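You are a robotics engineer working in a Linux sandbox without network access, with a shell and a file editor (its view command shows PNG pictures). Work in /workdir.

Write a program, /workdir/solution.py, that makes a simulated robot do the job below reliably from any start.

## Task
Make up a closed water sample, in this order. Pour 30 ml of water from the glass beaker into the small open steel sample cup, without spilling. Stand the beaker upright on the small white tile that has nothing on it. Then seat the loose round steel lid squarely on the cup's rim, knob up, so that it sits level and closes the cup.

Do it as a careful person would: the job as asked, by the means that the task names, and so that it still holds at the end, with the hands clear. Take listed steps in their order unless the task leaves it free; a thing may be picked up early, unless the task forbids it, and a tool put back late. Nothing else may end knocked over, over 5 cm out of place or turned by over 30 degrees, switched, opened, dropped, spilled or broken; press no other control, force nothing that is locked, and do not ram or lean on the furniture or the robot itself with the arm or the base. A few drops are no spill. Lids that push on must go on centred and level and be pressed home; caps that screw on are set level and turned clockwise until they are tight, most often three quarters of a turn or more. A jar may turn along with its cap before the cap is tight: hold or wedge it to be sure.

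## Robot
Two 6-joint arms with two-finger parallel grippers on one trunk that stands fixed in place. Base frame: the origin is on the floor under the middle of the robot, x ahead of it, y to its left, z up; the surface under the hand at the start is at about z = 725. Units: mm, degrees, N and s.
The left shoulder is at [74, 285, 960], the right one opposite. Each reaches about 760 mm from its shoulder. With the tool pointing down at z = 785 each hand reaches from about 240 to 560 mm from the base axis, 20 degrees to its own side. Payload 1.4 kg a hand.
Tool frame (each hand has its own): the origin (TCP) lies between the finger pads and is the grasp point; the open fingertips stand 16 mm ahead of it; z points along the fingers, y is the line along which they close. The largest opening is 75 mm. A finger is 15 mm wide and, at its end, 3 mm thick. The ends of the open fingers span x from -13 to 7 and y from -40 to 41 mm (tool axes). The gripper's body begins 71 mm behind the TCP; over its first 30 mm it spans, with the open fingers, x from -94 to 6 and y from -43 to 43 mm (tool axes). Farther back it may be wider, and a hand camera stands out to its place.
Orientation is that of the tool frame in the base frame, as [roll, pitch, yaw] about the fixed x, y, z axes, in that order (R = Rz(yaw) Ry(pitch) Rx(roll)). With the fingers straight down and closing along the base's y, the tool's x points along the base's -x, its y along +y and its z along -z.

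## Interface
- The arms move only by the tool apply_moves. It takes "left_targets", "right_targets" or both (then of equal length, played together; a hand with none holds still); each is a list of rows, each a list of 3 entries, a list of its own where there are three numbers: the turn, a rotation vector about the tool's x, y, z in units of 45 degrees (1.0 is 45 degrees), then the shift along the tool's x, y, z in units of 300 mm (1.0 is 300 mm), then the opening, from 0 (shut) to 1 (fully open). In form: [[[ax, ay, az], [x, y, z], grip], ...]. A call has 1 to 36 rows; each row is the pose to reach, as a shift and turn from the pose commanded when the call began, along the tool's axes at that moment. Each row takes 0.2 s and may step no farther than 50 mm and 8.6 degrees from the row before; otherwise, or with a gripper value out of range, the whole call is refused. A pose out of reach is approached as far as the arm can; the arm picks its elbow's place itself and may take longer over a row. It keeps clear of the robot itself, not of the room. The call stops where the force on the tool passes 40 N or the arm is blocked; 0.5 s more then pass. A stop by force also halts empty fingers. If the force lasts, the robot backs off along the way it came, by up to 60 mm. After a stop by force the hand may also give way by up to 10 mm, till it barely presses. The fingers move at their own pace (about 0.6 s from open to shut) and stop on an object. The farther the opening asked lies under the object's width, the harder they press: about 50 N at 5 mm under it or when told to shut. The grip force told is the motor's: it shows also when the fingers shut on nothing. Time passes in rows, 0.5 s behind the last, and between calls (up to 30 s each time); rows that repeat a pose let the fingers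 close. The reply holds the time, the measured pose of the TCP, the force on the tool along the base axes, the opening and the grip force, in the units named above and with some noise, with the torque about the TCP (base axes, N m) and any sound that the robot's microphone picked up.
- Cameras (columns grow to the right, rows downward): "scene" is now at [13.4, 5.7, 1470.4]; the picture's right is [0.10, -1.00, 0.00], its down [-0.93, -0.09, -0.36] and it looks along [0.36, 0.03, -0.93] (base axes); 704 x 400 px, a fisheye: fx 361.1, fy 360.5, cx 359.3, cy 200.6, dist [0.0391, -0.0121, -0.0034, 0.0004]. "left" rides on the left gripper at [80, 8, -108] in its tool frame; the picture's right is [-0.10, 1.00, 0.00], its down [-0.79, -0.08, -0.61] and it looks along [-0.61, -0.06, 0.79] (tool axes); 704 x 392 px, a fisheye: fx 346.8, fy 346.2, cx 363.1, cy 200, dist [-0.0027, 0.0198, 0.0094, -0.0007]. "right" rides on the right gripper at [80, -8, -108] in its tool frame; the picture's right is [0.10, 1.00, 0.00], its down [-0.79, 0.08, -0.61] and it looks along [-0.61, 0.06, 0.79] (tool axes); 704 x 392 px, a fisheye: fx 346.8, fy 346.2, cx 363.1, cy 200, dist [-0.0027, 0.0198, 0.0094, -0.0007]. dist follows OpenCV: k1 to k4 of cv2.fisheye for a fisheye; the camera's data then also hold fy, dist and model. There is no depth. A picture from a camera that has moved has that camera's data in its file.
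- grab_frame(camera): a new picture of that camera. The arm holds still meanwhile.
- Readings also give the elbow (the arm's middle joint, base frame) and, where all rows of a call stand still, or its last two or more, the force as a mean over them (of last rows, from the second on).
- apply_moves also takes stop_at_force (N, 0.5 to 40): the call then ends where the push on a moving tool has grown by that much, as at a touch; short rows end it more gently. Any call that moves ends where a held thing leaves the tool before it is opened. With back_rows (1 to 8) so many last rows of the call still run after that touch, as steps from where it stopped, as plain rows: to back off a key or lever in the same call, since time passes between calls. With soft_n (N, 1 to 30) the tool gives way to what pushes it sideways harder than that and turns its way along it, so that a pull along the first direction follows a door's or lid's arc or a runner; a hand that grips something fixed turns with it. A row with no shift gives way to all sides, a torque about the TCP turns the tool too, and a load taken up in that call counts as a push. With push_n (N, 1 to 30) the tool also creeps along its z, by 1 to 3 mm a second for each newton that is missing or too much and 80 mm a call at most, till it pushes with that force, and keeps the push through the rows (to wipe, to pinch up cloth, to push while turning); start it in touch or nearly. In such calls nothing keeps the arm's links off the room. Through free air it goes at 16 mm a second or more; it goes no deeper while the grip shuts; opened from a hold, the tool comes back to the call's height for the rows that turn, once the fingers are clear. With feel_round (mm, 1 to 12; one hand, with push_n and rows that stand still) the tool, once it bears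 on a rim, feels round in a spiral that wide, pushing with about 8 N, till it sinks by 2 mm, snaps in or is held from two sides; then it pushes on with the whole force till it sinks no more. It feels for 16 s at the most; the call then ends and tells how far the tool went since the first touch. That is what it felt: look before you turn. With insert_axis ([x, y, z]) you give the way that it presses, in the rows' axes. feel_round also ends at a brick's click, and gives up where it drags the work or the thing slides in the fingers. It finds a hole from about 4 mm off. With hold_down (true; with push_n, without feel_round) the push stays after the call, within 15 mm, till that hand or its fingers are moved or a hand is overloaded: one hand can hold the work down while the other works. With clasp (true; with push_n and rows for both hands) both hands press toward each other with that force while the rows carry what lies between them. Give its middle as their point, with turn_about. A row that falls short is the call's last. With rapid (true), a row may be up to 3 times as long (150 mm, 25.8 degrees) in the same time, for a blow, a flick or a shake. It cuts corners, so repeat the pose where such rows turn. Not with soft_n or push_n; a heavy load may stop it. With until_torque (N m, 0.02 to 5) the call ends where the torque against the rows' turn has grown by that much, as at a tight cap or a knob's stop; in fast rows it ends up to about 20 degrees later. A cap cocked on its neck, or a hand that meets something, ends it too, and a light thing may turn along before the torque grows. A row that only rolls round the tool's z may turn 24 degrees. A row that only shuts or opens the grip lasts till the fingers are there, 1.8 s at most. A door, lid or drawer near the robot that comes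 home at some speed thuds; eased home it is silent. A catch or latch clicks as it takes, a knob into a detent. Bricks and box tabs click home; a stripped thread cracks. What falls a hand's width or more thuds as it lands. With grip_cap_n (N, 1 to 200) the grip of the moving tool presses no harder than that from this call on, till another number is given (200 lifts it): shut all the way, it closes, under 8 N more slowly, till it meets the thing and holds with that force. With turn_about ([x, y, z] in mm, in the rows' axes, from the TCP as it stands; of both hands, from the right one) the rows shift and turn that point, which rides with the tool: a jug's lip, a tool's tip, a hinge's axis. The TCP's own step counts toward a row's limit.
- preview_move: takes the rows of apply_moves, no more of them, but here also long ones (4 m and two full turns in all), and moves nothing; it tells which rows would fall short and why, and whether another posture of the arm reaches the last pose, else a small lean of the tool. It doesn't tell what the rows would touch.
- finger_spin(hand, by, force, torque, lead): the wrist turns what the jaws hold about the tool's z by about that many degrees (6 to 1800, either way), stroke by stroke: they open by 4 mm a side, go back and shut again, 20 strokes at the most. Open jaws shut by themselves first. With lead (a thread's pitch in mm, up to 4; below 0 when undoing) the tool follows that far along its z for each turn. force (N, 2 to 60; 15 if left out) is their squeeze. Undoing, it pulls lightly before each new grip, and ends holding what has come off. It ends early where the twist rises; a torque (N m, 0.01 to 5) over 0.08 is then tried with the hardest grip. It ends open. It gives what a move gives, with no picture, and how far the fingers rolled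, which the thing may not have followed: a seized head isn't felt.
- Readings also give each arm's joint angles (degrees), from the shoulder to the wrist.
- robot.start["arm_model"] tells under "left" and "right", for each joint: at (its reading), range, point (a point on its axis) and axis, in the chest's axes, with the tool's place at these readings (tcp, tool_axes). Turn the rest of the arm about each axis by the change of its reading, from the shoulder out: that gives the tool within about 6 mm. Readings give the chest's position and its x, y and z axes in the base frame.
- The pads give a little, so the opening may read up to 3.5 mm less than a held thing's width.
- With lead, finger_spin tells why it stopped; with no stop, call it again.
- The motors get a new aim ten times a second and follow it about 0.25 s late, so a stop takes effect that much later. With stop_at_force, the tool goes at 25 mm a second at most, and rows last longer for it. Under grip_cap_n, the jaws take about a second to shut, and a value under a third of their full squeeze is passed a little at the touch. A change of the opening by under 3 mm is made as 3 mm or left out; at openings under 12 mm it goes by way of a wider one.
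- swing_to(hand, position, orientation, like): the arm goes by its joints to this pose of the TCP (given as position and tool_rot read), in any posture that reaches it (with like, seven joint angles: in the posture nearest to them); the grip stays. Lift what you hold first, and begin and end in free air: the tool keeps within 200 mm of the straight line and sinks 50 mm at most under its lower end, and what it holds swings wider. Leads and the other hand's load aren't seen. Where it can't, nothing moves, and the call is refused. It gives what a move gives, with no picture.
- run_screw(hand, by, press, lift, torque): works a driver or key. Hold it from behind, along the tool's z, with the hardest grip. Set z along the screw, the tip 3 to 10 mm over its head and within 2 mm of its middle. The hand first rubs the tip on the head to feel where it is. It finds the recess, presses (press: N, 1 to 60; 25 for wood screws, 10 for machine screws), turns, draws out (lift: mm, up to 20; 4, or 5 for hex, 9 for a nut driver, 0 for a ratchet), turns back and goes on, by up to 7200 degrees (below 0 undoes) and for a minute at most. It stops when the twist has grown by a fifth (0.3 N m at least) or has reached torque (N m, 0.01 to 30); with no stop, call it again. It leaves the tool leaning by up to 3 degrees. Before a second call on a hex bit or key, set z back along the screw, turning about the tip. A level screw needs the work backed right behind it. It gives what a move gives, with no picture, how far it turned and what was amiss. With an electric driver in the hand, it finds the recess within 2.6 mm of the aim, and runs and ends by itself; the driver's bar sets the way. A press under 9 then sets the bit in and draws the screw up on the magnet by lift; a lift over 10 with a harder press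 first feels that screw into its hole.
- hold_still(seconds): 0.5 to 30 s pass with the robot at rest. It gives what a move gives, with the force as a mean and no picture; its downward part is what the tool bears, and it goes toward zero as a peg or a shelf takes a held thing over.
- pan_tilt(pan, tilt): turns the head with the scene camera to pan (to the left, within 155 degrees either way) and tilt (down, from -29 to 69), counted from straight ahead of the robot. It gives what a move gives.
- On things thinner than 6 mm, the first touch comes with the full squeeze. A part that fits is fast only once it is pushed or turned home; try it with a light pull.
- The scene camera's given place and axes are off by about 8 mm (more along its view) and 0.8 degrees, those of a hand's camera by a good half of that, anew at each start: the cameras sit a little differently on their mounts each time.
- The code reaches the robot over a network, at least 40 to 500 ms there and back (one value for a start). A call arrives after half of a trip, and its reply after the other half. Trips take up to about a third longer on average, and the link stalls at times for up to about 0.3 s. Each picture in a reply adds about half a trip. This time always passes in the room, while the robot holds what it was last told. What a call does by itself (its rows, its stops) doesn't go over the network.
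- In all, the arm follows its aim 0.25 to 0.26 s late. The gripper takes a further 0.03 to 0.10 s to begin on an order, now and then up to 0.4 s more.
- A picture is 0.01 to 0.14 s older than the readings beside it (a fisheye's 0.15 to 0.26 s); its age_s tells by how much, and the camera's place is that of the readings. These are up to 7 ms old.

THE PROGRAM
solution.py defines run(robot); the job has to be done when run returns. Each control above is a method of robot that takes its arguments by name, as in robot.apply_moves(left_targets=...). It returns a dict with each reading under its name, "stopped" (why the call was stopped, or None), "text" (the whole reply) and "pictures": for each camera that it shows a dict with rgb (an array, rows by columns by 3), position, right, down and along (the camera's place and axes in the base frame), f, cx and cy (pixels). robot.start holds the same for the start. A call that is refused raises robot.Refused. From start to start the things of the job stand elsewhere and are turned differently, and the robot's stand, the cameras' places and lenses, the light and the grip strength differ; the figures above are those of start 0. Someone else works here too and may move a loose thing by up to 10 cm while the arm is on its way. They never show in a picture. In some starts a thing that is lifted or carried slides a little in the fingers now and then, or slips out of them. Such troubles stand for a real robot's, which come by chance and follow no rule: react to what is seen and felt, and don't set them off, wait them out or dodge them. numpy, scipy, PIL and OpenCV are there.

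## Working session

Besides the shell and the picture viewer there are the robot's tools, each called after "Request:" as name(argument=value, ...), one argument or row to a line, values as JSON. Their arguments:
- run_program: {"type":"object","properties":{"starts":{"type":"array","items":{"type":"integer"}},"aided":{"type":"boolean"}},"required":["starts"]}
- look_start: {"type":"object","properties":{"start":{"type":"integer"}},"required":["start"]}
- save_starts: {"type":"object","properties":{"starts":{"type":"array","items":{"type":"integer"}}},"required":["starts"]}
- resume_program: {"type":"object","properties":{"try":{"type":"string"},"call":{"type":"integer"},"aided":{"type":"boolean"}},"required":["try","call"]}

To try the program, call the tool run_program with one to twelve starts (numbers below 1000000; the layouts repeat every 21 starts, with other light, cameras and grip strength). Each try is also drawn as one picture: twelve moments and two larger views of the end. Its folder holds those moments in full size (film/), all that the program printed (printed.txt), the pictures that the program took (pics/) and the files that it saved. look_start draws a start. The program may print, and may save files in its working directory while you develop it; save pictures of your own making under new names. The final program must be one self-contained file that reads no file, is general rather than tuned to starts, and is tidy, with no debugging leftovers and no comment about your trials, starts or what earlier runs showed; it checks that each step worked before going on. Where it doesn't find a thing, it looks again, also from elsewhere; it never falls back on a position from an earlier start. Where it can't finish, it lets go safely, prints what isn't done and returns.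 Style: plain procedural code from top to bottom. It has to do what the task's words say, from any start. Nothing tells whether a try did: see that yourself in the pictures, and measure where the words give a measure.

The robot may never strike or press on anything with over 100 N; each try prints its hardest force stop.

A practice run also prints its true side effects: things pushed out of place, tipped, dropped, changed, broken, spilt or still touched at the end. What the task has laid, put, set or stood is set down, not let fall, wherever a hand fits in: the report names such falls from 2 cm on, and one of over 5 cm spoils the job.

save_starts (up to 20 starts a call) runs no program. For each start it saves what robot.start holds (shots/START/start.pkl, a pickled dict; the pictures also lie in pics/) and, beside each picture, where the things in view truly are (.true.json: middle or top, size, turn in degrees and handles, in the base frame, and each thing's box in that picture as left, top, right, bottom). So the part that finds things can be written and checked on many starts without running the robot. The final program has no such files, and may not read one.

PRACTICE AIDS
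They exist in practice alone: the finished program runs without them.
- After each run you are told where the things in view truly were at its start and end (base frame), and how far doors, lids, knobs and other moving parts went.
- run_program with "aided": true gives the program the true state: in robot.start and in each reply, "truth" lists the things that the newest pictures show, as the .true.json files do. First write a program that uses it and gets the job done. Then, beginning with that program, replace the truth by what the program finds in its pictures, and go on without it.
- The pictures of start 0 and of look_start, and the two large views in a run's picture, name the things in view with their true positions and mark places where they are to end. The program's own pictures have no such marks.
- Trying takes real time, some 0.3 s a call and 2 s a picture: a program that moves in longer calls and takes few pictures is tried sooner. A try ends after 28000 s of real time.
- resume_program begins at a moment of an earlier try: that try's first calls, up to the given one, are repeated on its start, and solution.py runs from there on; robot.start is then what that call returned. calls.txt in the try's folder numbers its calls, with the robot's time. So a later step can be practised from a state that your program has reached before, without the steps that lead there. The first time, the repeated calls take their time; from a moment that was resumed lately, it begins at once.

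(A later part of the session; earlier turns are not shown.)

```bash
cd /workdir; sed -n 1,420p solution.py
```

```text
"""Pour 30 ml from the beaker into the cup, stand the beaker on the empty tile, put the lid on the cup.

The left hand works the beaker while the right hand's camera watches; the right hand then moves the lid.
The arms' readings are a few degrees off, so every fine move is steered by outlines fitted to pictures.
Lengths are in mm, angles in degrees, volumes in ml.
"""
import cv2
import numpy as np
from scipy.spatial.transform import Rotation

UP = np.array([0.0, 0.0, 1.0])
LEVEL = np.eye(3)
ROUND = np.arange(0, 360, 7.5)

SAMPLE = 30.0
BENCH = 725.0
BEAKER_R, BEAKER_H, SPOUT = 34.2, 95.0, 3.3
CUP_R, CUP_IN, CUP_H, CUP_FLOOR = 31.2, 25.9, 41.0, 1.0
LID_R, LID_H, KNOB_R, KNOB_H = 32.55, 3.5, 6.0, 15.5
TILE_HALF, TILE_H = np.array([105.0, 68.0]), 6.0
ML_PER_MM, ML_PER_DEGREE = np.pi * CUP_IN ** 2 / 1000, 4.3

PARK = dict(left=[250.0, 430.0, 1000.0], right=[250.0, -430.0, 1000.0])
SHOULDER = dict(left=np.array([60.0, 300.0, 0.0]), right=np.array([60.0, -300.0, 0.0]))
LENS = dict(left=np.array([80.0, 8.0, -108.0]), right=np.array([80.0, -8.0, -108.0]))
FINGER = np.array([[[6.2, 37.5, 15.5], [-4.8, 37.5, 15.5]], [[-8.8, 37.5, 11.6], [-26.8, 37.5, -12.0]],
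                   [[8.2, 39.4, 12.2], [8.2, 43.0, -7.8]], [[8.2, 43.8, -12.8], [8.2, 53.2, -35.8]]])
BULK = np.array([[80, 0, -108], [-70, 0, -88], [-20, 40, -88], [-20, -40, -88], [-15, 40, -25], [-15, -40, -25]])
BULK_RADIUS = np.array([35, 32, 32, 32, 15, 15])
FINGERTIP, FINGERTIP_HALF = np.array([-2.4, 39.0, 6.0]), np.array([10.6, 1.5])
DECK_EDGE, DECK_TOP = 163.0, 860.0

HELD = dict(left="beaker", right="lid")
HELD_WIDTH = dict(left=(63, 74), right=(6, 15))
POUR_PITCH, POUR_SIDE, REACH_PITCH, RETREAT = 34, 55, 25, 38
LID_PITCHES, LID_SIDES, BLIND_PITCH = (62, 72, 82, 52, 92, 104, 116), np.array([0, 25, -25, 50, -50, 75]), 65
SURE_FAR = dict(beaker=0.68, cup=0.82, lid=0.9, tile=1.25)
SURE_NEAR = dict(beaker=0.4, cup=0.55, lid=0.65, tile=0.8)
HEIGHT_SLACK = dict(beaker=40, cup=30, lid=25, tile=40)

STATE, ARM, PLACE, YAW, LOST = {}, {}, {}, {}, set()


class Trouble(Exception):
    """A step did not work out."""


# ---------------------------------------------------------------- geometry

def turn(degrees):
    return Rotation.from_rotvec(np.array(degrees, float), degrees=True).as_matrix()


def turn_of(R):
    return Rotation.from_matrix(R).as_rotvec(degrees=True)


def norm(v):
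    return np.linalg.norm(v)


def unit(v):
    return v / (np.linalg.norm(v, axis=-1, keepdims=True) + 1e-12)


def heading(angle):
    a = np.radians(angle)
    return np.stack([np.cos(a), np.sin(a), 0 * a], -1)


def azimuth(v):
    return np.degrees(np.arctan2(v[1], v[0]))


def wrap(angle):
    return (angle + 180) % 360 - 180


def between(a, b):
    """The least rotation that takes direction a to direction b."""
    axis = np.cross(a, b)
    return turn(unit(axis) * np.degrees(np.arctan2(norm(axis), a @ b)))


def pointing(toward, pitch):
    """Tool orientation with the fingers toward that azimuth and that far below the horizontal."""
    return Rotation.from_euler("xyz", [180, 90 - pitch, 180 + toward], degrees=True).as_matrix()


def at_height(point, height):
    return np.array([point[0], point[1], BENCH + height])


def grid(*spans):
    axes = [np.linspace(-half, half, 2 * int(np.ceil(half / step)) + 1) for half, step in spans]
    return np.stack(np.meshgrid(*axes, indexing="ij"), -1).reshape(-1, len(spans))


# ---------------------------------------------------------------- outlines
# A shape gives curves (points, tangents, kind of edge) for a thing at centre, turned by R.
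# The centre of beaker, cup and lid is that of the rim; the beaker's x axis points to its spout.

def ring(centre, R, radius, angles=ROUND):
    points = centre + (np.reshape(radius, (-1, 1)) * heading(angles)) @ R.T
    return points, unit(np.gradient(points, axis=0))


def segment(a, b, n):
    return np.linspace(a, b, n), np.tile(unit(b - a), (n, 1))


def rim_shape(cam, centre, R, angles=ROUND):
    radius = BEAKER_R + SPOUT * np.maximum(0, 1 - np.abs(wrap(angles)) / 18)
    return [(*ring(centre, R, radius, angles), "dark")]


def beaker_shape(cam, centre, R):
    eye = (cam["at"] - centre) @ R
    half = np.degrees(np.arccos(min(BEAKER_R / norm(eye[:2]), 0.9)))
    front = azimuth(eye) + np.linspace(-half, half, 24)
    sides = ring(centre, R, BEAKER_R, front)[0][[0, -1]]
    return [*rim_shape(cam, centre, R), (*ring(centre - 92.5 * R[:, 2], R, BEAKER_R, front), "step"),
            *[(*segment(p - 8 * R[:, 2], p - 88 * R[:, 2], 20), "step") for p in sides]]


def cup_shape(cam, centre, R):
    return [(*ring(centre, R, radius), "step") for radius in (CUP_R, CUP_IN)]


def lid_shape(cam, centre, R):
    knob = centre + KNOB_H * R[:, 2]
    return [(*ring(centre, R, LID_R), "step"),
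            (*ring(knob, between(UP, unit(cam["at"] - knob)), KNOB_R, ROUND[::4]), "step")]


def tile_shape(cam, centre, R):
    corners = [centre + R[:, :2] @ (TILE_HALF * s) for s in ((1, 1), (-1, 1), (-1, -1), (1, -1))]
    return [(*segment(0.95 * a + 0.05 * b, 0.05 * a + 0.95 * b, 14), "step")
            for a, b in zip(corners, corners[1:] + corners[:1])]


def finger_shape(cam, centre, R):
    return [(*segment(*(centre + (edge * [1, side, 1]) @ R.T), 12), "step") for side in (-1, 1) for edge in FINGER]


SHAPE = dict(cup=cup_shape, beaker=beaker_shape, lid=lid_shape, tile=tile_shape)
HEIGHT = dict(beaker=BEAKER_H, cup=CUP_H, lid=LID_H, tile=TILE_H)


# ---------------------------------------------------------------- pictures

def camera(picture):
    """The camera's data, with maps of how clearly and which way steps and dark lines run in its picture."""
    rgb = picture["rgb"].astype(np.float32)
    log = cv2.GaussianBlur(np.log(rgb + 15), (0, 0), 0.8)
    gy, gx = np.gradient(log, axis=(0, 1))
    size = (gx * gx + gy * gy).sum(-1)
    step = np.dstack([(gx * gx - gy * gy).sum(-1), 2 * (gx * gy).sum(-1)]) / (size + 12 * np.median(size))[..., None]
    xy, xx = np.gradient(gx.mean(-1))
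    yy = np.gradient(gy.mean(-1), axis=0)
    bend = np.hypot(xx - yy, 2 * xy)
    dark = np.dstack([xx - yy, 2 * xy]) / np.hypot(bend, 6 * np.median(bend))[..., None]
    axes = np.array([picture["right"], picture["down"], picture["along"]]).T
    return dict(soft=cv2.GaussianBlur(rgb, (0, 0), 0.6), step=step, dark=dark, light=log.mean(-1),
                blue=log[..., 2] - log[..., 0], free=np.pad(np.ones_like(size[4:-4, 4:-4]), 4),
                at=np.array(picture["position"], float), R=Rotation.from_matrix(axes).as_matrix(),
                dist=[float(k) for k in picture["dist"]], **{k: float(picture[k]) for k in ("f", "fy", "cx", "cy")})


def masked(cam, outline):
    """The camera with the part of its picture that a thing with this outline hides left out."""
    hidden = cv2.fillPoly(np.zeros_like(cam["free"]), [np.int32(np.round(project(cam, outline)))], 1)
    free = cam["free"] * (1 - cv2.dilate(hidden, np.ones((5, 5))))
    return dict(cam, free=free, step=cam["step"] * free[..., None])


def pixel(cam, x, y, z):
    """Column and row of points given along the fisheye camera's own axes."""
    r = np.sqrt(x * x + y * y) + 1e-6
    t = np.arctan2(r, z)
    t2, k = t * t, cam["dist"]
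    d = t * (1 + t2 * (k[0] + t2 * (k[1] + t2 * (k[2] + t2 * k[3])))) / r
    return x * d * cam["f"] + cam["cx"], y * d * cam["fy"] + cam["cy"]


def project(cam, points):
    return np.stack(pixel(cam, *np.moveaxis((points - cam["at"]) @ cam["R"], -1, 0)), -1)


def sample(image, uv):
    return cv2.remap(image, uv.astype(np.float32), None, cv2.INTER_LINEAR)


def across(cam, points, tangents):
    uv = project(cam, points)
    t = unit(project(cam, points + 0.1 * tangents) - uv)
    return uv, t, t[:, ::-1] * [1, -1]


def match(cam, curves, shifts=np.zeros((1, 3))):
    """How well the curves follow edges of the picture, for each shift of them."""
    parts = np.array_split(np.float32(shifts @ cam["R"]).T[..., None], len(shifts) // 500 + 1, axis=1)
    total = 0
    for points, tangents, kind in curves:
        n = across(cam, points, tangents)[2]
        way = np.float32([n[:, 0] ** 2 - n[:, 1] ** 2, 2 * n[:, 0] * n[:, 1]]).T.ravel()
        q = np.float32((points - cam["at"]) @ cam["R"]).T[:, None]
        total += np.concatenate([cv2.remap(cam[kind], *pixel(cam, *(q + part)), cv2.INTER_LINEAR)
                                 .reshape(-1, len(way)) @ way for part in parts])
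    return total / sum(len(curve[0]) for curve in curves)


def edges(cam, points, tangents, kind, reach):
    """The edge next to each point of a curve: its pixel, its normal and how clear it is."""
    uv, t, n = across(cam, points, tangents)
    s = np.arange(-reach - 2, reach + 2.01, 0.5)
    p = np.mean([sample(cam["soft"], uv[:, None] + s[:, None] * n[:, None] + k * t[:, None])
                 for k in (-1.2, 0, 1.2)], 0)
    if kind == "step":
        g = np.linalg.norm(p[:, 5:-3] - p[:, 3:-5] + 0.5 * (p[:, 6:-2] - p[:, 2:-6]), axis=-1)
    else:
        g = np.maximum((np.minimum(p[:, 8:], p[:, :-8]) - p[:, 4:-4]).sum(-1), 0)
    s, row = s[4:-4], np.arange(len(uv))
    clear = g ** 2 / (g ** 2 + 12.0 ** 2)
    peak = (g[:, 1:-1] >= g[:, :-2]) & (g[:, 1:-1] > g[:, 2:])
    i = 1 + (peak * (clear * g ** 0.3 * np.exp(-(s / reach) ** 2))[:, 1:-1]).argmax(1)
    a, b, c = g[row, i - 1], g[row, i], g[row, i + 1]
    offset = s[i] + np.clip(0.25 * (a - c) / np.minimum(a - 2 * b + c, -1e-6), -0.5, 0.5)
    found = uv + offset[:, None] * n
    return found, n, clear[row, i] * peak.any(1) * sample(cam["free"], found[None])[0]


def fit(cam, shape, centre, R, shift=20, tilt=5, spin=0.01, reaches=(5, 4, 3, 2, 2)):
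    """Draw a shape onto the edges near it; shift, tilt and spin say how unsure the given pose is.

    Returns the centre, the rotation and the share of the outline in view that lies on a clear edge.
    """
    def curves(x):
        return shape(cam, centre + x[:3], R @ turn(x[3:]))

    def misfit(x):
        return ((project(cam, np.concatenate([c[0] for c in curves(x)])) - found) * normal).sum(1)

    x, prior = np.zeros(6), 1 / np.array([shift, shift, shift, tilt, tilt, spin]) ** 2
    for reach in reaches:
        found, normal, clear = map(np.concatenate, zip(*[edges(cam, *c, reach) for c in curves(x)]))
        r = misfit(x)
        J = np.stack([(misfit(x + 0.1 * e) - r) / 0.1 for e in np.eye(6)], 1)
        d = np.zeros(6)
        for scale in reach / np.array([1, 2, 3, 3]):
            w = clear / (1 + ((r + J @ d) / scale) ** 2) ** 2
            d = -np.linalg.solve(J.T @ (w[:, None] * J) + np.diag(prior), J.T @ (w * r) + prior * x)
        x = x + d
    visible = max(sample(cam["free"], found[None]).mean(), 0.5)
    return centre + x[:3], R @ turn(x[3:]), float(np.mean(clear * np.exp(-((r + J @ d) / 0.9) ** 2)) / visible)


def best(fits):
    return max(fits, key=lambda f: f[2])


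def track(cam, shape, centre, R, span, lean=0, **unsure):
    """Find a shape again within span mm and lean degrees of where it is expected."""
    distance = norm(centre - cam["at"])
    shifts = grid((span, distance / 240), (span, distance / 240), (span, distance / 40))
    shifts = shifts @ between(UP, unit(cam["at"] - centre)).T
    starts = []
    for tilt in grid((lean, 5), (lean, 5), (0, 1)):
        score = match(cam, shape(cam, centre, R @ turn(tilt)), shifts)
        starts.append((centre + shifts[score.argmax()], R @ turn(tilt), score.max()))
    starts.sort(key=lambda s: -s[2])
    return best(fit(cam, shape, *s[:2], **unsure) for s in starts[:4])


def peaks(cam, shape, centre, R, blocks, shifts):
    """The best place for a shape turned by R in each block, with its score."""
    found = []
    for block in centre + blocks:
        score = match(cam, shape(cam, block, R), shifts)
        found.append((block + shifts[score.argmax()], R, score.max()))
    return found


def looks_like(cam, kind, centre):
    """A bonus for the signs beyond its outline that this is the thing: bench around it, and its shine inside."""
    around = project(cam, ring(at_height(centre, 10), LEVEL, 70)[0])[None]
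    heights = (10, 50, 90) if kind == "beaker" else (HEIGHT[kind],)
    inside = np.concatenate([ring(at_height(centre, h), LEVEL, np.resize([10, 15, 20], 48))[0] for h in heights])
    paler = sample(cam["light"], project(cam, inside)[None]) - np.median(sample(cam["light"], around))
    low, middle, spread = np.percentile(paler, 20), np.median(paler), paler.std()
    shine = dict(lid=low > 0.2, cup=low < 0.2 < spread, beaker=0.05 < middle < 0.4 and spread < 0.24)[kind]
    bench = np.median(sample(cam["blue"], around)) > 0.15 * np.percentile(cam["blue"], 90)
    return 0.1 * bench + 0.1 * shine + 0.1 * (bench and shine)


def find_tile(cam, centre, half, yaws):
    """The plainest white oblong of the tile's size within half (x, y) of centre: its place, turn and score."""
    mm = 4
    points = centre + grid((half[0] + 140, mm), (half[1] + 140, mm), (0, 1))
    points = points.reshape(len(np.unique(points[:, 0])), -1, 3)
    light, blue = (sample(cam[layer], project(cam, points)) for layer in ("light", "blue"))
    bench = blue > 0.5 * np.percentile(blue, 90)
    white = ~bench & (light > np.median(light[bench]) + 0.5)
    plain = white & (np.hypot(*np.gradient(light)) < 0.06)
    offsets = grid((140, mm), (140, mm), (0, 1))
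    found = []
    for yaw in yaws:
        out = (np.abs(offsets @ turn(yaw * UP))[:, :2] - TILE_HALF).max(1).reshape(71, 71)
        inner, border = out < -8, (out > 4) & (out < 20)
        score = (cv2.filter2D(np.float32(plain) - bench, -1, inner / inner.sum())
                 + cv2.filter2D(np.float32(bench) - white, -1, border / border.sum()))[35:-35, 35:-35]
        found.append((points[35:-35, 35:-35].reshape(-1, 3)[score.argmax()], turn(yaw * UP), score.max()))
    return best(found)


def spout_votes(cam, centre, R):
    """For every second degree round the beaker's axis from R, how much the picture speaks for the spout being there."""
    angles = np.arange(0, 360, 2)
    centre, R, _ = fit(cam, rim_shape, centre, R, tilt=3, reaches=(3, 2, 2))
    score = np.array([match(cam, rim_shape(cam, centre, R @ turn(a * UP), angles))[0] for a in angles])
    return score - score.mean()


def verdict(votes):
    """The spout's angle, and by how much it leads all others."""
    return wrap(2 * votes.argmax()), votes.max() - np.roll(votes, -votes.argmax())[13:-12].max()


def water_in_cup(cam, known):
    """The amount in the cup, read off the water's edge on the far wall at or above the known amount; or None."""
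    depths = max(3.5, known / ML_PER_MM - 1.5) + np.arange(-1.25, 12, 0.25)
    around = heading(azimuth(PLACE["cup"] - cam["at"]) + np.linspace(-55, 55, 56))
    wall = at_height(PLACE["cup"], CUP_FLOOR) + CUP_IN * around + depths[:, None, None] * UP
    ray = cam["at"] - wall
    mouth = wall + ray * (PLACE["cup"][2] - wall[..., 2:]) / ray[..., 2:]
    visible = (np.linalg.norm(mouth - PLACE["cup"], axis=-1) < CUP_IN - 1.5)[:-10]
    grey = cv2.blur(sample(cam["soft"], project(cam, wall)).mean(-1), (1, 3))
    paler = np.tanh((grey[2:-8] - grey[8:-2]) / 8)
    score = (paler * visible).sum(1) / (visible.sum(1) + 5) - 0.012 * (depths[5:-5] - depths[5])
    top = score >= 0.85 * score.max()
    top &= np.abs(np.arange(len(score)) - score.argmax()) < 6
    return depths[5:-5][top].mean() * ML_PER_MM if score.max() > 0.3 else None


def levelled(cam, seen, R, place):
    """The camera in the frame in which a thing seen there and turned by R stands upright at place."""
    Q = between(R[:, 2], UP)
    return dict(cam, at=place + Q @ (cam["at"] - seen), R=Q @ cam["R"])


# ---------------------------------------------------------------- arms

def pose(hand):
    reply = STATE["reply"]
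    return (np.array(reply[hand + "_position"], float),
            Rotation.from_euler("xyz", reply[hand + "_tool_rot"], degrees=True).as_matrix())


def width(hand):
    return STATE["reply"][hand + "_gripper_width"]


def rows(hand, poses):
    """Rows that take the measured pose to these poses; the command keeps its lead over the reading."""
    p0, R0 = pose(hand)
    return {hand + "_targets": [[(turn_of(R0.T @ R) / 45).tolist(), (R0.T @ (p - p0) / 300).tolist(), ARM[hand]["grip"]]
                                for p, R in poses]}


def radial(hand, point):
    return azimuth(point - SHOULDER[hand])


def reachable(hand, poses, body, stretch):
    """Whether the arm can go through the poses, with these margins to its own body and to its full stretch."""
    probes = [(p + way, R) for p, R in poses for way in (body * heading(180), stretch * heading(radial(hand, p)))]
    return "every row is in reach" in STATE["robot"].preview_move(**rows(hand, probes))["text"]


def clearance(poses, other):
    """How far the bulk of a hand in these poses stays from the other thing."""
    x, y, z = np.moveaxis([p + BULK @ R.T - PLACE[other] for p, R in poses], -1, 0)
    return (np.hypot(np.maximum(np.hypot(x, y) - BEAKER_R, 0), np.maximum(z, 0)) - BULK_RADIUS).min()


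def workable(hand, poses, place, others=(), stretch=12):
    """Whether the hand reaches the poses, keeps off the other things and sees the place past the robot's deck."""
    near = at_height(place, 0) + BEAKER_R * heading(180)
    for p, R in poses:
        eye = p + R @ LENS[hand]
        if np.interp(DECK_TOP, [near[2], eye[2]], [near[0], eye[0]]) < DECK_EDGE:
            return False
    return all(clearance(poses, other) > 0 for other in others) and reachable(hand, poses, 12, stretch)


def play(hand, poses, **options):
    """Play the poses in one call. Tells whether the arm got near the last of them."""
    reply = STATE["reply"] = STATE["robot"].apply_moves(**rows(hand, poses), **options)
    if reply["stopped"] and not options:
        raise Trouble(f"the {hand} arm was stopped: {reply['stopped']}")
    return "out of reach" not in reply["text"] or norm(poses[-1][0] - pose(hand)[0]) < 20


def path(start, poses, step):
    """Poses at most step mm, or a fifth as many degrees, apart."""
    dense = []
    for (p0, R0), (p1, R1) in zip([start, *poses], poses):
        spin = turn_of(R0.T @ R1)
        n = int(max(norm(p1 - p0), 5 * norm(spin)) / step) + 1
        dense += [(p0 + (p1 - p0) * i / n, R0 @ turn(spin * i / n)) for i in range(1, n + 1)]
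    return dense


def move(hand, *poses, step=25, tries=0, within=1.0):
    """Go through the poses, then correct the soft arm's lag up to tries times, till it reads within so many mm."""
    p, R = poses[-1]
    while poses:
        poses = path(pose(hand), poses, step)
        if not play(hand, poses[:36]):
            raise Trouble(f"the {hand} arm fell short of its goal")
```

```bash
cd /workdir; sed -n 420,800p solution.py
```

```text
            raise Trouble(f"the {hand} arm fell short of its goal")
        poses = poses[36:]
    for _ in range(tries):
        here, turned = pose(hand)
        if max(norm(p - here), 2.5 * norm(turn_of(turned.T @ R))) < within:
            break
        play(hand, path((here, turned), [(p, R)], min(step, 10))[:36])


def back_off(hand, shift, step=20):
    """Shift the hand by as much of this as the arm reaches."""
    p, R = pose(hand)
    play(hand, path((p, R), [(p + shift, R)], step))


def set_grip(hand, opening):
    ARM[hand]["grip"] = opening
    play(hand, [pose(hand)] * 4)


def press_down(hand, seconds, **options):
    """Let the hand sink till what it holds bears on something."""
    play(hand, [pose(hand)] * int(5 * seconds), insert_axis=(-UP @ pose(hand)[1]).tolist(), **options)


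def wait(seconds):
    STATE["reply"] = STATE["robot"].hold_still(seconds=seconds)


def look(name):
    cam = camera(STATE["robot"].grab_frame(camera=name)["pictures"][name])
    if name in ARM:
        cam["at"] = cam["at"] - pose(name)[1] @ ARM[name]["mount"]
    return cam


def calibrate(hand):
    """Learn how the camera sits on its mount from where it shows the open fingers."""
    p, R = pose(hand)
    seen, _, quality = track(look(hand), finger_shape, p, R, 16, tilt=0.01)
    if quality > ARM[hand]["mount quality"]:
        ARM[hand].update({"mount": ARM[hand]["mount"] + R.T @ (seen - p), "mount quality": quality})


def park(hand):
    """Lift the hand and take it to its own side, out of the head camera's view; a held beaker stays upright."""
    beaker = hand == "left" and ARM[hand]["hold"]
    rise = BENCH + (145 if beaker else 190) - pose(hand)[0][2]
    if rise > 5:
        back_off(hand, rise * UP, 15)
    if beaker:
        steer([stand_pose(np.array([440, 240, BENCH]), -15, 90)], step=15)
    else:
        move(hand, (np.array(PARK[hand]), pointing(0, 90)))


# ---------------------------------------------------------------- finding things

def survey():
    """Find the lost things with the head camera, turning the head for another look while one is in doubt."""
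    middle, scores = np.array([470.0, -60.0, BENCH]), {kind: 0 for kind in SHAPE if kind in LOST}
    for pan, tilt in ((0, 62), (25, 55), (-25, 55)):
        doubtful = [kind for kind in scores if scores[kind] < SURE_FAR[kind]]
        if not doubtful:
            break
        STATE["reply"] = STATE["robot"].pan_tilt(pan=pan, tilt=tilt)
        cam = STATE["overview"] = look("scene")
        for kind in doubtful:
            if kind == "tile":
                centre, R, score = find_tile(cam, middle + TILE_H * UP, (300, 400), range(0, 180, 3))
            else:
                found = peaks(cam, SHAPE[kind], middle + HEIGHT[kind] * UP, LEVEL,
                              grid((300, 100), (450, 100), (0, 1)), grid((50, 2.5), (50, 2.5), (0, 1)))
                centre, R, score = best((c, R, s + looks_like(cam, kind, c) - 0.15 * taken(kind, c))
                                        for c, R, s in found)
            if score > scores[kind]:
                scores[kind], PLACE[kind], YAW[kind] = score, resting(kind, centre), azimuth(R[:, 0])
    LOST.difference_update(kind for kind in scores if scores[kind] > 0.7 * SURE_FAR[kind])
    if LOST:
        raise Trouble("can't find the " + " and the ".join(sorted(LOST)))


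def lost(kind):
    LOST.add(kind)
    return Trouble(f"the hand's camera doesn't show the {kind}")


def resting(kind, point):
    """The place of a thing that rests under that point: on the bench, or the lid on the cup."""
    on_cup = kind == "lid" and norm((point - PLACE["cup"])[:2]) < 45
    return at_height(point, HEIGHT[kind] + CUP_H * on_cup)


def taken(kind, place):
    """Whether another round thing is known to stand at that place."""
    return any(norm((place - PLACE[other])[:2]) < 45 for other in PLACE if other not in (kind, "tile"))


def find(cam, kind):
    """Fit the thing in a hand's picture, within 15 cm of where it was last seen; None if it isn't there.

    An outline that fits only at a wrong height belongs to another thing of a different size.
    """
    if kind == "tile":
        centre, R, _ = find_tile(cam, PLACE[kind], (130, 130), YAW[kind] + np.arange(-30, 31, 3))
        centre, R, quality = fit(cam, tile_shape, centre, R, spin=5, reaches=(12, 8, 5, 3, 2, 2))
    else:
        shape, found = rim_shape if kind == "beaker" else SHAPE[kind], []
        for sag in (turn(lean * cam["R"][:, 0]) for lean in (-6, 0, 6)):
            found += peaks(cam, shape, cam["at"] + sag @ (PLACE[kind] - cam["at"]), sag,
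                           grid((120, 60), (120, 60), (0, 1)), grid((30, 1.5), (30, 1.5), (16, 8)))
        found = [(c, R, score + 0.1 * (norm(c - PLACE[kind]) < 45)) for c, R, score in found
                 if norm(c - PLACE[kind]) < 30 or not taken(kind, c)]
        found.sort(key=lambda f: -f[2])
        centre, R, quality = best(track(cam, shape, c, R, 5, 4) for c, R, _ in found[:6])
    place, needed = resting(kind, centre), SURE_NEAR[kind] * (0.8 if norm(centre - PLACE[kind]) < 45 else 1)
    if quality < needed or abs(centre[2] - place[2]) > HEIGHT_SLACK[kind]:
        return None
    PLACE[kind], YAW[kind] = place, azimuth(R[:, 0])
    return centre, R


def follow(cam, kind, centre, R, span, lean=0, **unsure):
    """Track a thing that should be close to where it was."""
    centre, R, quality = track(cam, SHAPE[kind], centre, R, span, lean, **unsure)
    if quality < 0.55 * SURE_NEAR[kind]:
        raise Trouble(f"the {kind} isn't where it was")
    return centre, R


def glimpse(cam, kind, centre, R):
    """Refine the pose of a thing that is partly hidden, if enough of it shows."""
    seen, turned, quality = track(cam, SHAPE[kind], centre, R, 5, shift=4, tilt=0.5)
    return (seen, turned) if quality > 0.6 * SURE_NEAR[kind] else (centre, R)


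def go_and_view(hand, poses, place, **how):
    """Move to the first of the poses from which the hand's camera can see the place, and let the arm settle.

    Poses near the arm's full stretch come last, as it swings there.
    """
    for stretch in (35, 12):
        for candidate in poses:
            if workable(hand, [candidate], place, stretch=stretch):
                move(hand, candidate, **how)
                return wait(1)
    raise Trouble(f"the {hand} arm can't reach a place to look from")


def hover(hand, place, side):
    """Bring the hand's camera over the place, turned by side from the arm's own direction."""
    spots = [LENS[hand] + (dict(left=210, right=245)[hand] + more) * unit(np.array([-0.4, 0, 1]))
             for more in (0, 45, 90)]
    pitches = (85, 72, 60) if side == 0 and hand == "left" else (72, 60, 85, 100, 115)
    turns = [pointing(radial(hand, place) + side + by, pitch) for pitch in pitches for by in (0, -35, 35)]
    go_and_view(hand, [(place - R @ spot, R) for spot in spots for R in turns], place)
    if ARM[hand]["mount quality"] < 0.6:
        calibrate(hand)


def look_down(hand, kind):
    """Fit the thing from above; look again if it has been moved, and from elsewhere if it doesn't show."""
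    for side in (0, 0, 30, -30):
        expected = PLACE[kind]
        hover(hand, expected, side)
        found = find(look(hand), kind)
        if found and norm(PLACE[kind] - expected) < 45:
            return found
    raise lost(kind)


def watch(kind, point, sides, distance, averted):
    """Put the right camera aslant over the point, at the first of the azimuths that shows the thing, and fit it.

    The fingers are averted from the point by that angle, out of the way of the view and of the left hand.
    """
    views = [(point + distance * (0.74 * heading(side) + 0.67 * UP), pointing(side + 180 - by, pitch))
             for side in sides for by, pitch in ((averted, 67), (averted - 7, 60))]
    for first in (0, 2, 4):
        poses = [(eye - R @ LENS["right"], R) for eye, R in views[first:] + views[:first]]
        go_and_view("right", poses, point, tries=1, within=5)
        found = find(look("right"), kind)
        if found:
            return dict(kind=kind, seen=found[0], R=found[1])
    raise lost(kind)


# ---------------------------------------------------------------- holding
# A hold is a held thing's pose in the tool frame.

def hold_of(hand_pose, centre, R):
    p, T = hand_pose
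    return T.T @ (centre - p), T.T @ R


def hand_for(hold, centre, R):
    T = R @ hold[1].T
    return centre - T @ hold[0], T


def held_side(hold):
    """The azimuth of the held thing's x axis, which is the beaker's spout, counted from the way the fingers point."""
    return wrap(90 - azimuth(hold[1][1]))


def carried(hand):
    p, T = pose(hand)
    return p + T @ ARM[hand]["hold"][0], T @ ARM[hand]["hold"][1]


def gripping(hand):
    return HELD_WIDTH[hand][0] < width(hand) < HELD_WIDTH[hand][1] and ARM[hand]["grip"] == 0


def slid_beaker(cam, centre, R):
    """The beaker's pose after any slide down through the fingers, with its rim taken as the pale edge it is there."""
    sideways = pose("left")[1][:, 1]
    ahead = np.cross(sideways, R[:, 2])
    found = []
    for nod, roll in grid((6, 3), (2, 2)):
        turned = turn(nod * sideways + roll * ahead) @ R
        shifts = grid((6, 2), (2, 1), (10, 0.5)) @ [ahead, sideways, turned[:, 2]]
        for drop in (5, 26, 47):
            rim = centre - 40 * R[:, 2] + (40 - drop) * turned[:, 2]
            score = match(cam, [(*curve[:2], "step") for curve in beaker_shape(cam, rim, turned)], shifts)
            found.append((rim + shifts[score.argmax()], turned, score.max()))
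    return best(found)[:2]


def check_hold(hand):
    """See how the thing now sits in the fingers. Tells whether it has stayed in place there."""
    if not gripping(hand):
        raise Trouble(f"the {HELD[hand]} isn't in the fingers")
    cam, before = look(hand), carried(hand)
    now = slid_beaker(cam, *before) if hand == "left" else before
    firm = norm(now[0] - before[0]) < 13
    if firm:
        now = follow(cam, HELD[hand], *before, 12, 4)
    ARM[hand]["hold"] = hold_of(pose(hand), *now)
    return firm


def pick_up(hand, centre, R, height):
    """Close the fingers on the thing and lift it; if it slides in them, set it down again at once."""
    set_grip(hand, 0)
    if not gripping(hand):
        LOST.add(HELD[hand])
        raise Trouble(f"the fingers didn't close on the {HELD[hand]}")
    p, T = pose(hand)
    ARM[hand].update(hold=hold_of((p, T), centre, R), origin=(centre, R))
    move(hand, (p + height * UP, T), step=10, tries=2, within=4)
    if not check_hold(hand):
        set_down(hand, centre, R)
        raise Trouble(f"the {HELD[hand]} slid in the fingers")


def let_go(hand, away):
    if ARM[hand]["hold"]:
        PLACE[HELD[hand]] = resting(HELD[hand], carried(hand)[0])
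    ARM[hand]["hold"] = None
    set_grip(hand, 1)
    back_off(hand, away, 7)


def set_down(hand, centre, R):
    """Lower the held thing till it rests at about this pose, and let it go."""
    move(hand, hand_for(ARM[hand]["hold"], centre + 12 * UP, R), step=8, tries=2, within=3)
    press_down(hand, 2.5, push_n=3)
    let_go(hand, 75 * UP)


def put_back(hand):
    """Set a held thing down where it was taken from."""
    centre, R = ARM[hand]["origin"]
    high = at_height(centre, dict(left=BEAKER_H + 65, right=BEAKER_H + 25)[hand])
    back_off(hand, max(high[2] - carried(hand)[0][2], 0) * UP, 15)
    move(hand, hand_for(ARM[hand]["hold"], high, R), step=15, tries=1, within=5)
    set_down(hand, centre, R)


# ---------------------------------------------------------------- taking the beaker

def see_beaker():
    """Fit the beaker from above, and from further sides till it is clear where its spout is; tells whether it is."""
    centre, R = look_down("left", "beaker")
    votes = 0
    for count, side in enumerate((0, -30, 25, -55, 50)):
        if side:
            hover("left", PLACE["beaker"], side)
        cam = look("left")
        centre, R = find(cam, "beaker") or (centre, R)
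        votes = votes + np.roll(spout_votes(cam, centre, R), round(azimuth(R[:, 0]) / 2))
        spout, lead = verdict(votes)
        centre, R = follow(cam, "beaker", centre, between(UP, R[:, 2]) @ turn(spout * UP), 1)
        if count > 0 and lead > 0.15:
            break
    return centre, R, lead > 0.15


def grasp_pose(centre, R, toward, pitch, back=0, up=0):
    upright, depth = between(UP, R[:, 2]), np.interp(pitch, [REACH_PITCH, POUR_PITCH, 45, 90], [22, 43, 43, 26])
    return centre + upright @ ((up - depth) * UP - (back + 1) * heading(toward)), upright @ pointing(toward, pitch)


def grasp_path(centre, toward, pitch):
    centre = at_height(centre, BEAKER_H)
    return [grasp_pose(centre, LEVEL, toward, pitch, *offset) for offset in ((52, 55), (52, 0), (0, 0), (0, 35))]


def grasp_beaker(centre, R, toward, pitch, height):
    """Bring the fingers round the beaker from behind, steering by the left camera, and lift it."""
    steeper = max(pitch, 48)
    for lean, back, up, span, within in ((steeper, 52, 58, 18, 4), (pitch, 50, 12, 12, 2), (pitch, 40, 0, 6, 1),
                                         (pitch, 20, 0, 5, 1)):
        move("left", grasp_pose(centre, R, toward, lean, back, up), step=15, tries=3, within=within)
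        centre, R = follow(look("left"), "beaker", centre, R, span, 2.5, tilt=2)
    move("left", grasp_pose(centre, R, toward, pitch), step=6, tries=2)
    pick_up("left", centre, R, height)
    return centre, R


def free_spot(centre):
    """The beaker's own place if that is at an easy distance from the shoulder, else bare bench nearby that is."""
    def cost(spot):
        cam = STATE["overview"]
        ground = np.concatenate([at_height(c, 0) + grid((50, 5), (50, 5), (0, 1)) for c in (spot, (spot + centre) / 2)])
        covered = sample(cam["blue"], project(cam, ground)[None]) < 0.4 * np.percentile(cam["blue"], 90)
        crowded = min(norm((spot - PLACE[other])[:2]) for other in ("cup", "lid")) < 130
        return norm(spot - centre) + 1000 * (covered.mean() + crowded)

    if 330 < norm((centre - SHOULDER["left"])[:2]) < 470:
        return centre
    sides = radial("left", centre) + np.arange(-24, 25, 6)
    return min((SHOULDER["left"] + r * heading(side) + centre[2] * UP for r in (360, 400, 440) for side in sides),
               key=cost)


def turn_beaker(centre, R):
    """Set the beaker down anew, where and turned so that it can be taken for pouring by its spout.

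    A beaker too far away to be turned from above is only brought nearer.
    """
    spot, spout = free_spot(centre), azimuth(R[:, 0])
    start, end = radial("left", centre), radial("left", spot)
    by = wrap(end - 25 - POUR_SIDE - spout)
    sides = [side for side in start + np.arange(-100, 101, 10) if abs(abs(wrap(spout - side)) - 90) > 35]
    turning = sorted(sides, key=lambda side: max(abs(side - start), abs(side + by - end)))[:6]
    fetching = sorted(sides, key=lambda side: abs(side - start + 10))[:4]
    plans = [(pitch, side, by) for pitch in (90, 75) for side in turning]
    plans += [(pitch, side, end - 25 - side) for pitch in (45, POUR_PITCH, 60) for side in fetching]
    for pitch, side, by in plans:
        carry = [grasp_pose(at_height(c, BEAKER_H), LEVEL, side + part * by, pitch, up=up)
                 for c, part, up in (((centre + spot) / 2, 0.5, 35), (spot, 1, 35), (spot, 1, 0))]
        if workable("left", grasp_path(centre, side, pitch) + carry, centre, ["cup"]):
            break
    else:
        raise Trouble("no grasp of the beaker is within reach")
    standing, R = grasp_beaker(centre, R, side, pitch, 30)
    poses = [(standing + part * (spot - centre) + 30 * UP, R @ turn(part * by * UP)) for part in (0.5, 1)]
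    move("left", *[hand_for(ARM["left"]["hold"], *p) for p in poses], step=18, tries=1, within=4)
    check_hold("left")
    set_down("left", standing + spot - centre, R @ turn(by * UP))


def take_beaker():
    """Take the beaker from the side, its spout ahead and to the right of the fingers; turn it first if need be."""
    for turns in range(4):
        centre, R, clear = see_beaker()
        for toward in azimuth(R[:, 0]) + POUR_SIDE + np.array([0, -5]):
            if ((clear or turns) and -60 < wrap(toward - radial("left", centre)) < 35
                    and workable("left", grasp_path(centre, toward, POUR_PITCH), centre, ["cup"])):
                return grasp_beaker(centre, R, toward, POUR_PITCH, 85)
        turn_beaker(centre, R)
    raise Trouble("the beaker can't be taken for pouring")


def retake_beaker():
    """Take the beaker with the fingers as near to level as will do, which lets the arm reach farthest."""
    centre, R, _ = see_beaker()
    for pitch in (REACH_PITCH, POUR_PITCH, 60):
        for toward in radial("left", centre) + np.array([0, -25, -50, 25]):
```

```bash
cd /workdir; sed -n 800,1163p solution.py
```

```text
        for toward in radial("left", centre) + np.array([0, -25, -50, 25]):
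            if workable("left", grasp_path(centre, toward, pitch), centre, ["cup"]):
                return grasp_beaker(centre, R, toward, pitch, 85)
    raise Trouble("no grasp of the beaker is within reach")


# ---------------------------------------------------------------- pouring

def pour_pose(toward, tilt, clear=0):
    """The beaker's pose with its spout over the cup's middle, as low as its wall allows; or drawn clear of that."""
    R = turn(tilt * heading(toward + 90)) @ turn(toward * UP)
    above = np.interp(tilt, [0, 20, 40, 50, 60, 70, 90], [115, 100, 50, 36, 26, 20, 15])
    lip = PLACE["cup"] + (above + clear) * UP - (2 + clear) * heading(toward)
    return lip - (BEAKER_R + SPOUT) * R[:, 0], R


def plan_pour(ways, margins):
    """The first azimuth to pour toward that leaves the arm a margin, and how far clear of the cup that takes."""
    for margin, clear in margins:
        for toward in ways:
            poses = [pour_pose(toward, *stage) for stage in ((0, 25), (40, 25), (55, clear), (73, clear))]
            if reachable("left", steered(poses), margin, margin):
                return toward, clear
    raise Trouble("the cup is out of reach for pouring")


def steered(poses):
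    """The left hand's poses that give the held beaker these true poses, allowing for the arm's error as last seen."""
    shift, twist = STATE["error"]
    return [hand_for(ARM["left"]["hold"], centre + shift, twist @ R) for centre, R in poses]


def steer(poses, **how):
    move("left", *steered(poses), **how)


def sight(view, span, lean=0):
    """Fit the cup or tile and the held beaker in the right camera's picture, and learn the left arm's error.

    Returns the camera, levelled on the cup or tile, and the beaker's pose in that frame.
    """
    cam = look("right")
    view["seen"], _ = follow(cam, view["kind"], view["seen"], view["R"], 4, tilt=0.01)
    cam = levelled(cam, view["seen"], view["R"], PLACE[view["kind"]])
    shift, twist = STATE["error"]
    read, turned = carried("left")
    for span, lean in ((span, lean), (span + 12, 4)):
        centre, R, quality = track(cam, beaker_shape, read - shift, twist.T @ turned, span, lean, tilt=1 + lean)
        if quality > 0.25 and gripping("left"):
            STATE["error"] = read - centre, between(R[:, 2], turned[:, 2])
            return cam, centre, R
    raise Trouble("the beaker isn't where the fingers should hold it")


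def aim_spout(view, toward):
    """Tip the beaker to well short of pouring, and learn from there exactly where its spout is."""
    steer([pour_pose(toward, 20, 25), pour_pose(toward, 38, 25)], step=15, tries=1, within=4)
    sight(view, 30, 4)
    votes = 0
    for tilt, clear in ((43, 8), (46, 4), (48, 2)):
        steer([pour_pose(toward, tilt, clear)], step=8, tries=1, within=3)
        votes = votes + spout_votes(*sight(view, clear + 2, 2.5))
    spout, lead = verdict(votes)
    if abs(spout) < 32 and lead > 0.05:
        centre, R = ARM["left"]["hold"]
        ARM["left"]["hold"] = centre, R @ turn(spout * UP)


def trickle(view, toward, clear, tilt):
    """Tip the beaker little by little, slower as the cup fills, till the sample is about to be full.

    Each step takes out only a part of the spout's offset, since the soft arm overshoots a full correction.
    """
    step = astray = 0
    while astray < 10 and tilt < (84 if STATE["poured"] else 76):
        cam, centre, R = sight(view, 4)
        before, seen = STATE["poured"], water_in_cup(cam, STATE["poured"])
        poured = STATE["poured"] = seen or before + ML_PER_DEGREE * step * (before > 0)
        goal, tipped = pour_pose(toward, tilt, clear)
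        offset, twist, gain = centre - goal, turn_of(R @ tipped.T), max(poured - before, 0)
        if poured + gain > SAMPLE - 1:
            return tilt
        astray = 0 if norm(offset) < 9 and norm(twist) < 3 else astray + 1
        step = 0 if astray else np.clip(0.1 + 0.06 * (SAMPLE - poured) - 0.2 * gain, 0, 1.5)
        tilt += step
        goal, tipped = pour_pose(toward, tilt, clear)
        steer([(goal + 0.6 * offset, turn(0.7 * twist) @ tipped)], step=5)
    raise Trouble("the spout doesn't stay over the cup" if astray else "the cup doesn't fill")


def pour():
    if not ARM["left"]["hold"]:
        take_beaker()
    set_grip("right", 0)
    for _ in range(3):
        expected, ways = PLACE["cup"], radial("left", PLACE["cup"]) + np.array([-85, -75, -95, -105, -65])
        toward, _ = plan_pour(ways, ((40, 0), (20, 0), (20, 6), (20, 11), (10, 11), (0, 11)))
        steer([pour_pose(toward, 0, 25)], step=15, tries=1, within=5)
        view = watch("cup", PLACE["cup"], toward + np.array([50, 62, 38, 75, 25]), 230, 55)
        if norm(PLACE["cup"] - expected) < 35:
            break
        park("right")
    else:
        raise Trouble("the cup doesn't stay in one place")
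    if not check_hold("left"):
        put_back("left")
        raise Trouble("the beaker slid in the fingers")
    tilt = 48
    try:
        aim_spout(view, toward)
        toward, clear = plan_pour(toward + np.array([0, -12, 12]), ((6, 0), (6, 6), (6, 11), (0, 14)))
        for _ in range(3):
            steer([pour_pose(toward, tilt, clear)], step=5)
            tilt = trickle(view, toward, clear, tilt) - 3
            steer([pour_pose(toward, tilt - 3, clear + 2), pour_pose(toward, tilt - 8, clear + 5)], step=10)
            wait(2)
            STATE["poured"] = water_in_cup(sight(view, 8)[0], STATE["poured"]) or STATE["poured"]
            if STATE["poured"] > SAMPLE - 2:
                break
    finally:
        steer([pour_pose(toward, t, 20) for t in (tilt - 12, 20, 0)], step=12)
    if STATE["poured"] < SAMPLE - 3:
        raise Trouble(f"the cup shows only {STATE['poured']:.0f} ml")


# ---------------------------------------------------------------- standing the beaker

def stand_pose(spot, toward, gap):
    """The held beaker's pose that far over a spot, with the fingers toward that azimuth."""
    return spot + (BEAKER_H + gap) * UP, turn((toward + held_side(ARM["left"]["hold"])) * UP)


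def plan_stand(sides):
    """Choose a spot as near the tile's middle as the arm reaches with ease, and a side that clears the cup.

    With the tile out of reach the beaker is put back, to be taken anew in a grasp that reaches farther.
    """
    axes = turn(YAW["tile"] * UP)[:, :2]
    near = -np.sign(unit(PLACE["tile"] - SHOULDER["left"]) @ axes)
    for part, margin in ((0.1, 30), (0.3, 25), (0.5, 20), (0.65, 16), (0.8, 12)):
        spot = PLACE["tile"] + axes @ (part * near * (TILE_HALF - BEAKER_R))
        for side in sides:
            toward = radial("left", spot) + side
            poses = [hand_for(ARM["left"]["hold"], *stand_pose(spot - back * heading(toward), toward, 0))
                     for back in (0, RETREAT)]
            if (clearance(poses, "cup") > margin
                    and reachable("left", steered([stand_pose(spot, toward, gap) for gap in (25, 0)]), 12, margin)):
                return spot, toward, side
    put_back("left")
    raise Trouble("the tile is out of reach")


def stand_beaker():
    if not ARM["left"]["hold"]:
        retake_beaker()
    park("left")
    check_hold("left")
    set_grip("right", 0)
    ways = radial("right", PLACE["tile"]) + np.array([195, 180, 210])
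    view = watch("tile", PLACE["tile"] + 30 * (UP + heading(ways[0])), ways, 330, 43)
    sides = [0, -15, 15, -30, 30, -45, 45]
    for gap, span, lean, within in ((65, 32, 4, 4), (28, 10, 2.5, 2), (9, 6, 2.5, 2)):
        spot, toward, *sides = plan_stand(sides)
        steer([stand_pose(spot, toward, gap)], step=15, tries=2, within=within)
        _, centre, R = sight(view, span, lean)
    for _ in range(3):
        press_down("left", 2.5, push_n=3)
        _, centre, R = sight(view, 6)
        if centre[2] < PLACE["tile"][2] + BEAKER_H + 7:
            break
    else:
        raise Trouble("the beaker doesn't come down on the tile")
    let_go("left", 20 * UP - RETREAT * heading(toward))
    park("left")
    cam = look("right")
    view["seen"], _ = follow(cam, "tile", view["seen"], view["R"], 6, tilt=0.01)
    cam = levelled(cam, view["seen"], view["R"], PLACE["tile"])
    PLACE["beaker"], _ = follow(cam, "beaker", centre, between(R[:, 2], UP) @ R, 12)
    if (np.abs((PLACE["beaker"] - PLACE["tile"]) @ turn(YAW["tile"] * UP))[:2] > TILE_HALF - BEAKER_R).any():
        raise Trouble("the beaker stands over the tile's edge")


# ---------------------------------------------------------------- the lid

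def knob_pose(centre, R, toward, pitch, up=0):
    T = between(UP, R[:, 2]) @ pointing(toward, pitch)
    return centre + (KNOB_H + up) * R[:, 2] - T @ [0, 0, 11], T


def aside(toward, pitch):
    """The shift of a steeply held lid that lets the hand's camera see what is under it."""
    return 1.3 * max(0, pitch - 75) * heading(toward - 90)


def plan_knob(centre, pitch):
    """The azimuth from which fingers with this pitch can come down on a knob there; or None."""
    others = ["beaker"] + ["cup"] * bool(norm((centre - PLACE["cup"])[:2]) > 45)
    for toward in radial("right", centre) + LID_SIDES:
        poses = [knob_pose(c, LEVEL, toward, pitch, up)
                 for c, up in ((centre + aside(toward, pitch), 100), (centre, 40), (centre, -5))]
        if workable("right", poses, centre, others):
            return toward
    return None


def inspect(kind, centre, R):
    """Fit the cup, or the lid on it, always from the same pose of the empty hand, so that the arm's errors cancel."""
    shift, T = STATE["viewpoint"]
    move("right", (centre + shift + 20 * UP, T), (centre + shift, T), step=12, tries=1)
    return follow(look("right"), kind, centre, R, 18, 4)


def see_level():
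    """Learn from the open cup's rim how a level lid on it will look, from close by and aslant if the arm can."""
    centre, R = look_down("right", "cup")
    views = (knob_pose(centre, LEVEL, radial("right", centre) + side, pitch, up)
             for pitch, up in ((62, 45), (72, 60)) for side in LID_SIDES)
    p, T = next((view for view in views if workable("right", [view], centre, ["beaker"], 25)), pose("right"))
    STATE["viewpoint"] = p - centre, T
    STATE["level"] = inspect("cup", centre, R)[1]
    back_off("right", 40 * UP)


def take_lid():
    """Grasp the lid's knob, steering by the right camera, and lift it."""
    centre, R = look_down("right", "lid")
    for pitch in LID_PITCHES:
        toward = plan_knob(centre, pitch)
        if toward is not None and plan_knob(PLACE["cup"], pitch) is not None:
            break
    else:
        raise Trouble("the lid is out of reach")
    for up, span in ((45, 16), (14, 6), (2, 5)):
        move("right", knob_pose(centre, R, toward, pitch, up), step=12, tries=2)
        centre, R = follow(look("right"), "lid", centre, R, span, 2.5, tilt=2)
    move("right", knob_pose(centre, R, toward, pitch), step=10, tries=2)
    STATE["knob pitch"] = pitch
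    pick_up("right", centre, R, BENCH + 115 - centre[2])


def lay_lid():
    """Centre the held lid over the cup, lower it to the rim and let go. Returns where it then lies."""
    pitch = STATE["knob pitch"]
    for height in (75, 95, 110):
        expected, toward = PLACE["cup"], plan_knob(PLACE["cup"], pitch)
        if toward is None:
            raise Trouble("the cup is out of reach")
        spin = turn((toward + held_side(ARM["right"]["hold"])) * UP)
        above = expected + height * UP + aside(toward, pitch)
        move("right", hand_for(ARM["right"]["hold"], above, spin), step=20, tries=1, within=4)
        check_hold("right")
        found = find(masked(look("right"), ring(*carried("right"), LID_R)[0]), "cup")
        if found and norm(PLACE["cup"] - expected) < 30:
            break
    else:
        raise lost("cup")
    cup, upright = found[0], between(UP, found[1][:, 2])
    for up in (40, 20):
        goal = hand_for(ARM["right"]["hold"], cup + up * upright[:, 2], upright @ spin)
        move("right", goal, step=10, tries=2, within=1.5)
        cam = look("right")
        lid = follow(cam, "lid", *carried("right"), 6)
        ARM["right"]["hold"] = hold_of(pose("right"), *lid)
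        cup, upright = glimpse(masked(cam, ring(*lid, LID_R)[0]), "cup", cup, upright)
    move("right", hand_for(ARM["right"]["hold"], cup + 8.5 * upright[:, 2], upright @ spin), step=3, tries=2)
    let_go("right", 45 * UP)
    centre, _ = follow(look("right"), "lid", cup, upright, 12, 4)
    off = norm(((centre - cup) @ upright)[:2])
    if off > 7:
        raise Trouble(f"the lid lies {off:.0f} mm off the cup's middle")
    return centre


def edge_pose(centre, low, T, ahead, up):
    """The pose in which an open fingertip is that far ahead of touching the lid's edge opposite to its low side."""
    tip, half = FINGERTIP * [1, -np.sign(low @ T[:, 1]), 1], T[:, :2] * FINGERTIP_HALF
    return centre + (ahead - LID_R) * low + up * UP - T @ tip - half @ unit(low @ half), T


def nudge_lid(centre, R, low, travel):
    """Slide a lid that is caught on the rim toward its low side, so that it drops into the mouth."""
    for T in (pointing(radial("right", centre) + side, pitch) for pitch in LID_PITCHES for side in LID_SIDES):
        poses = [edge_pose(centre, low, T, *stage) for stage in ((-5, 55), (-5, 0), (travel, 0))]
        if workable("right", poses, centre, ["beaker"]):
            break
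    else:
        raise Trouble("the lid's edge is out of reach")
    move("right", poses[0], step=12, tries=1, within=3)
    centre, R = follow(look("right"), "lid", centre, R, 12, 2.5, tilt=2)
    move("right", edge_pose(centre, low, T, -5, 24), step=10, tries=2, within=1.5)
    centre, R = glimpse(look("right"), "lid", centre, R)
    move("right", edge_pose(centre, low, T, -5, 0), step=6, tries=1, within=1.5)
    move("right", edge_pose(centre, low, T, travel, 0), step=2)
    move("right", edge_pose(centre, low, T, -5, 0), step=4)
    move("right", poses[0], step=10)


def close_cup():
    if not ARM["right"]["hold"]:
        set_grip("right", 1)
        if STATE["level"] is None:
            see_level()
        take_lid()
    if STATE["knob pitch"] > BLIND_PITCH:
        lay_lid()
        take_lid()
    centre, level = lay_lid(), STATE["level"]
    for travel in (4, 5, 6, None):
        centre, R = inspect("lid", centre, level)
        lean = turn_of(between(level[:, 2], R[:, 2]))
        if norm(lean) < 1.7:
            return
        if travel:
            nudge_lid(centre, R, unit(np.cross(lean, level[:, 2])), travel + 2 * np.clip(norm(lean) - 3.3, 0, 2))
    raise Trouble(f"the lid leans by {norm(lean):.0f} degrees")


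# ---------------------------------------------------------------- the job

def regroup():
    """Clear the hands away, with what they still hold, and look over the bench for the things that are lost."""
    for hand in ("right", "left"):
        if ARM[hand]["grip"] == 0 and not gripping(hand):
            let_go(hand, 0)
        park(hand)
        if not ARM[hand]["hold"]:
            calibrate(hand)
    survey()


def attempt(step):
    """Try a step of the job a few times, regrouping after each trouble. Tells whether it worked."""
    for retry in range(7):
        try:
            if retry or LOST:
                regroup()
            step()
            return True
        except (Trouble, STATE["robot"].Refused) as trouble:
            print(f"{step.__name__}: {trouble}")
    return False


def run(robot):
    STATE.update(robot=robot, reply=robot.start, poured=0, error=(0, LEVEL), level=None)
    PLACE.clear()
    LOST.update(SHAPE)
    for hand in PARK:
        ARM[hand] = {"grip": 1, "hold": None, "mount": np.zeros(3), "mount quality": 0}
    steps = [(pour, "pour the sample"), (stand_beaker, "stand the beaker on the tile"),
             (close_cup, "seat the lid on the cup")]
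    while steps and attempt(steps[0][0]):
        steps.pop(0)
    for hand in ("right", "left"):
        try:
            if ARM[hand]["hold"] and gripping(hand):
                put_back(hand)
            park(hand)
        except (Trouble, robot.Refused) as trouble:
            print(f"clearing the {hand} hand: {trouble}")
    if steps:
        print("Not done: " + "; ".join(words for _, words in steps))
    else:
        print(f"Done: {STATE['poured']:.0f} ml in the closed cup, the beaker on the tile.")
```

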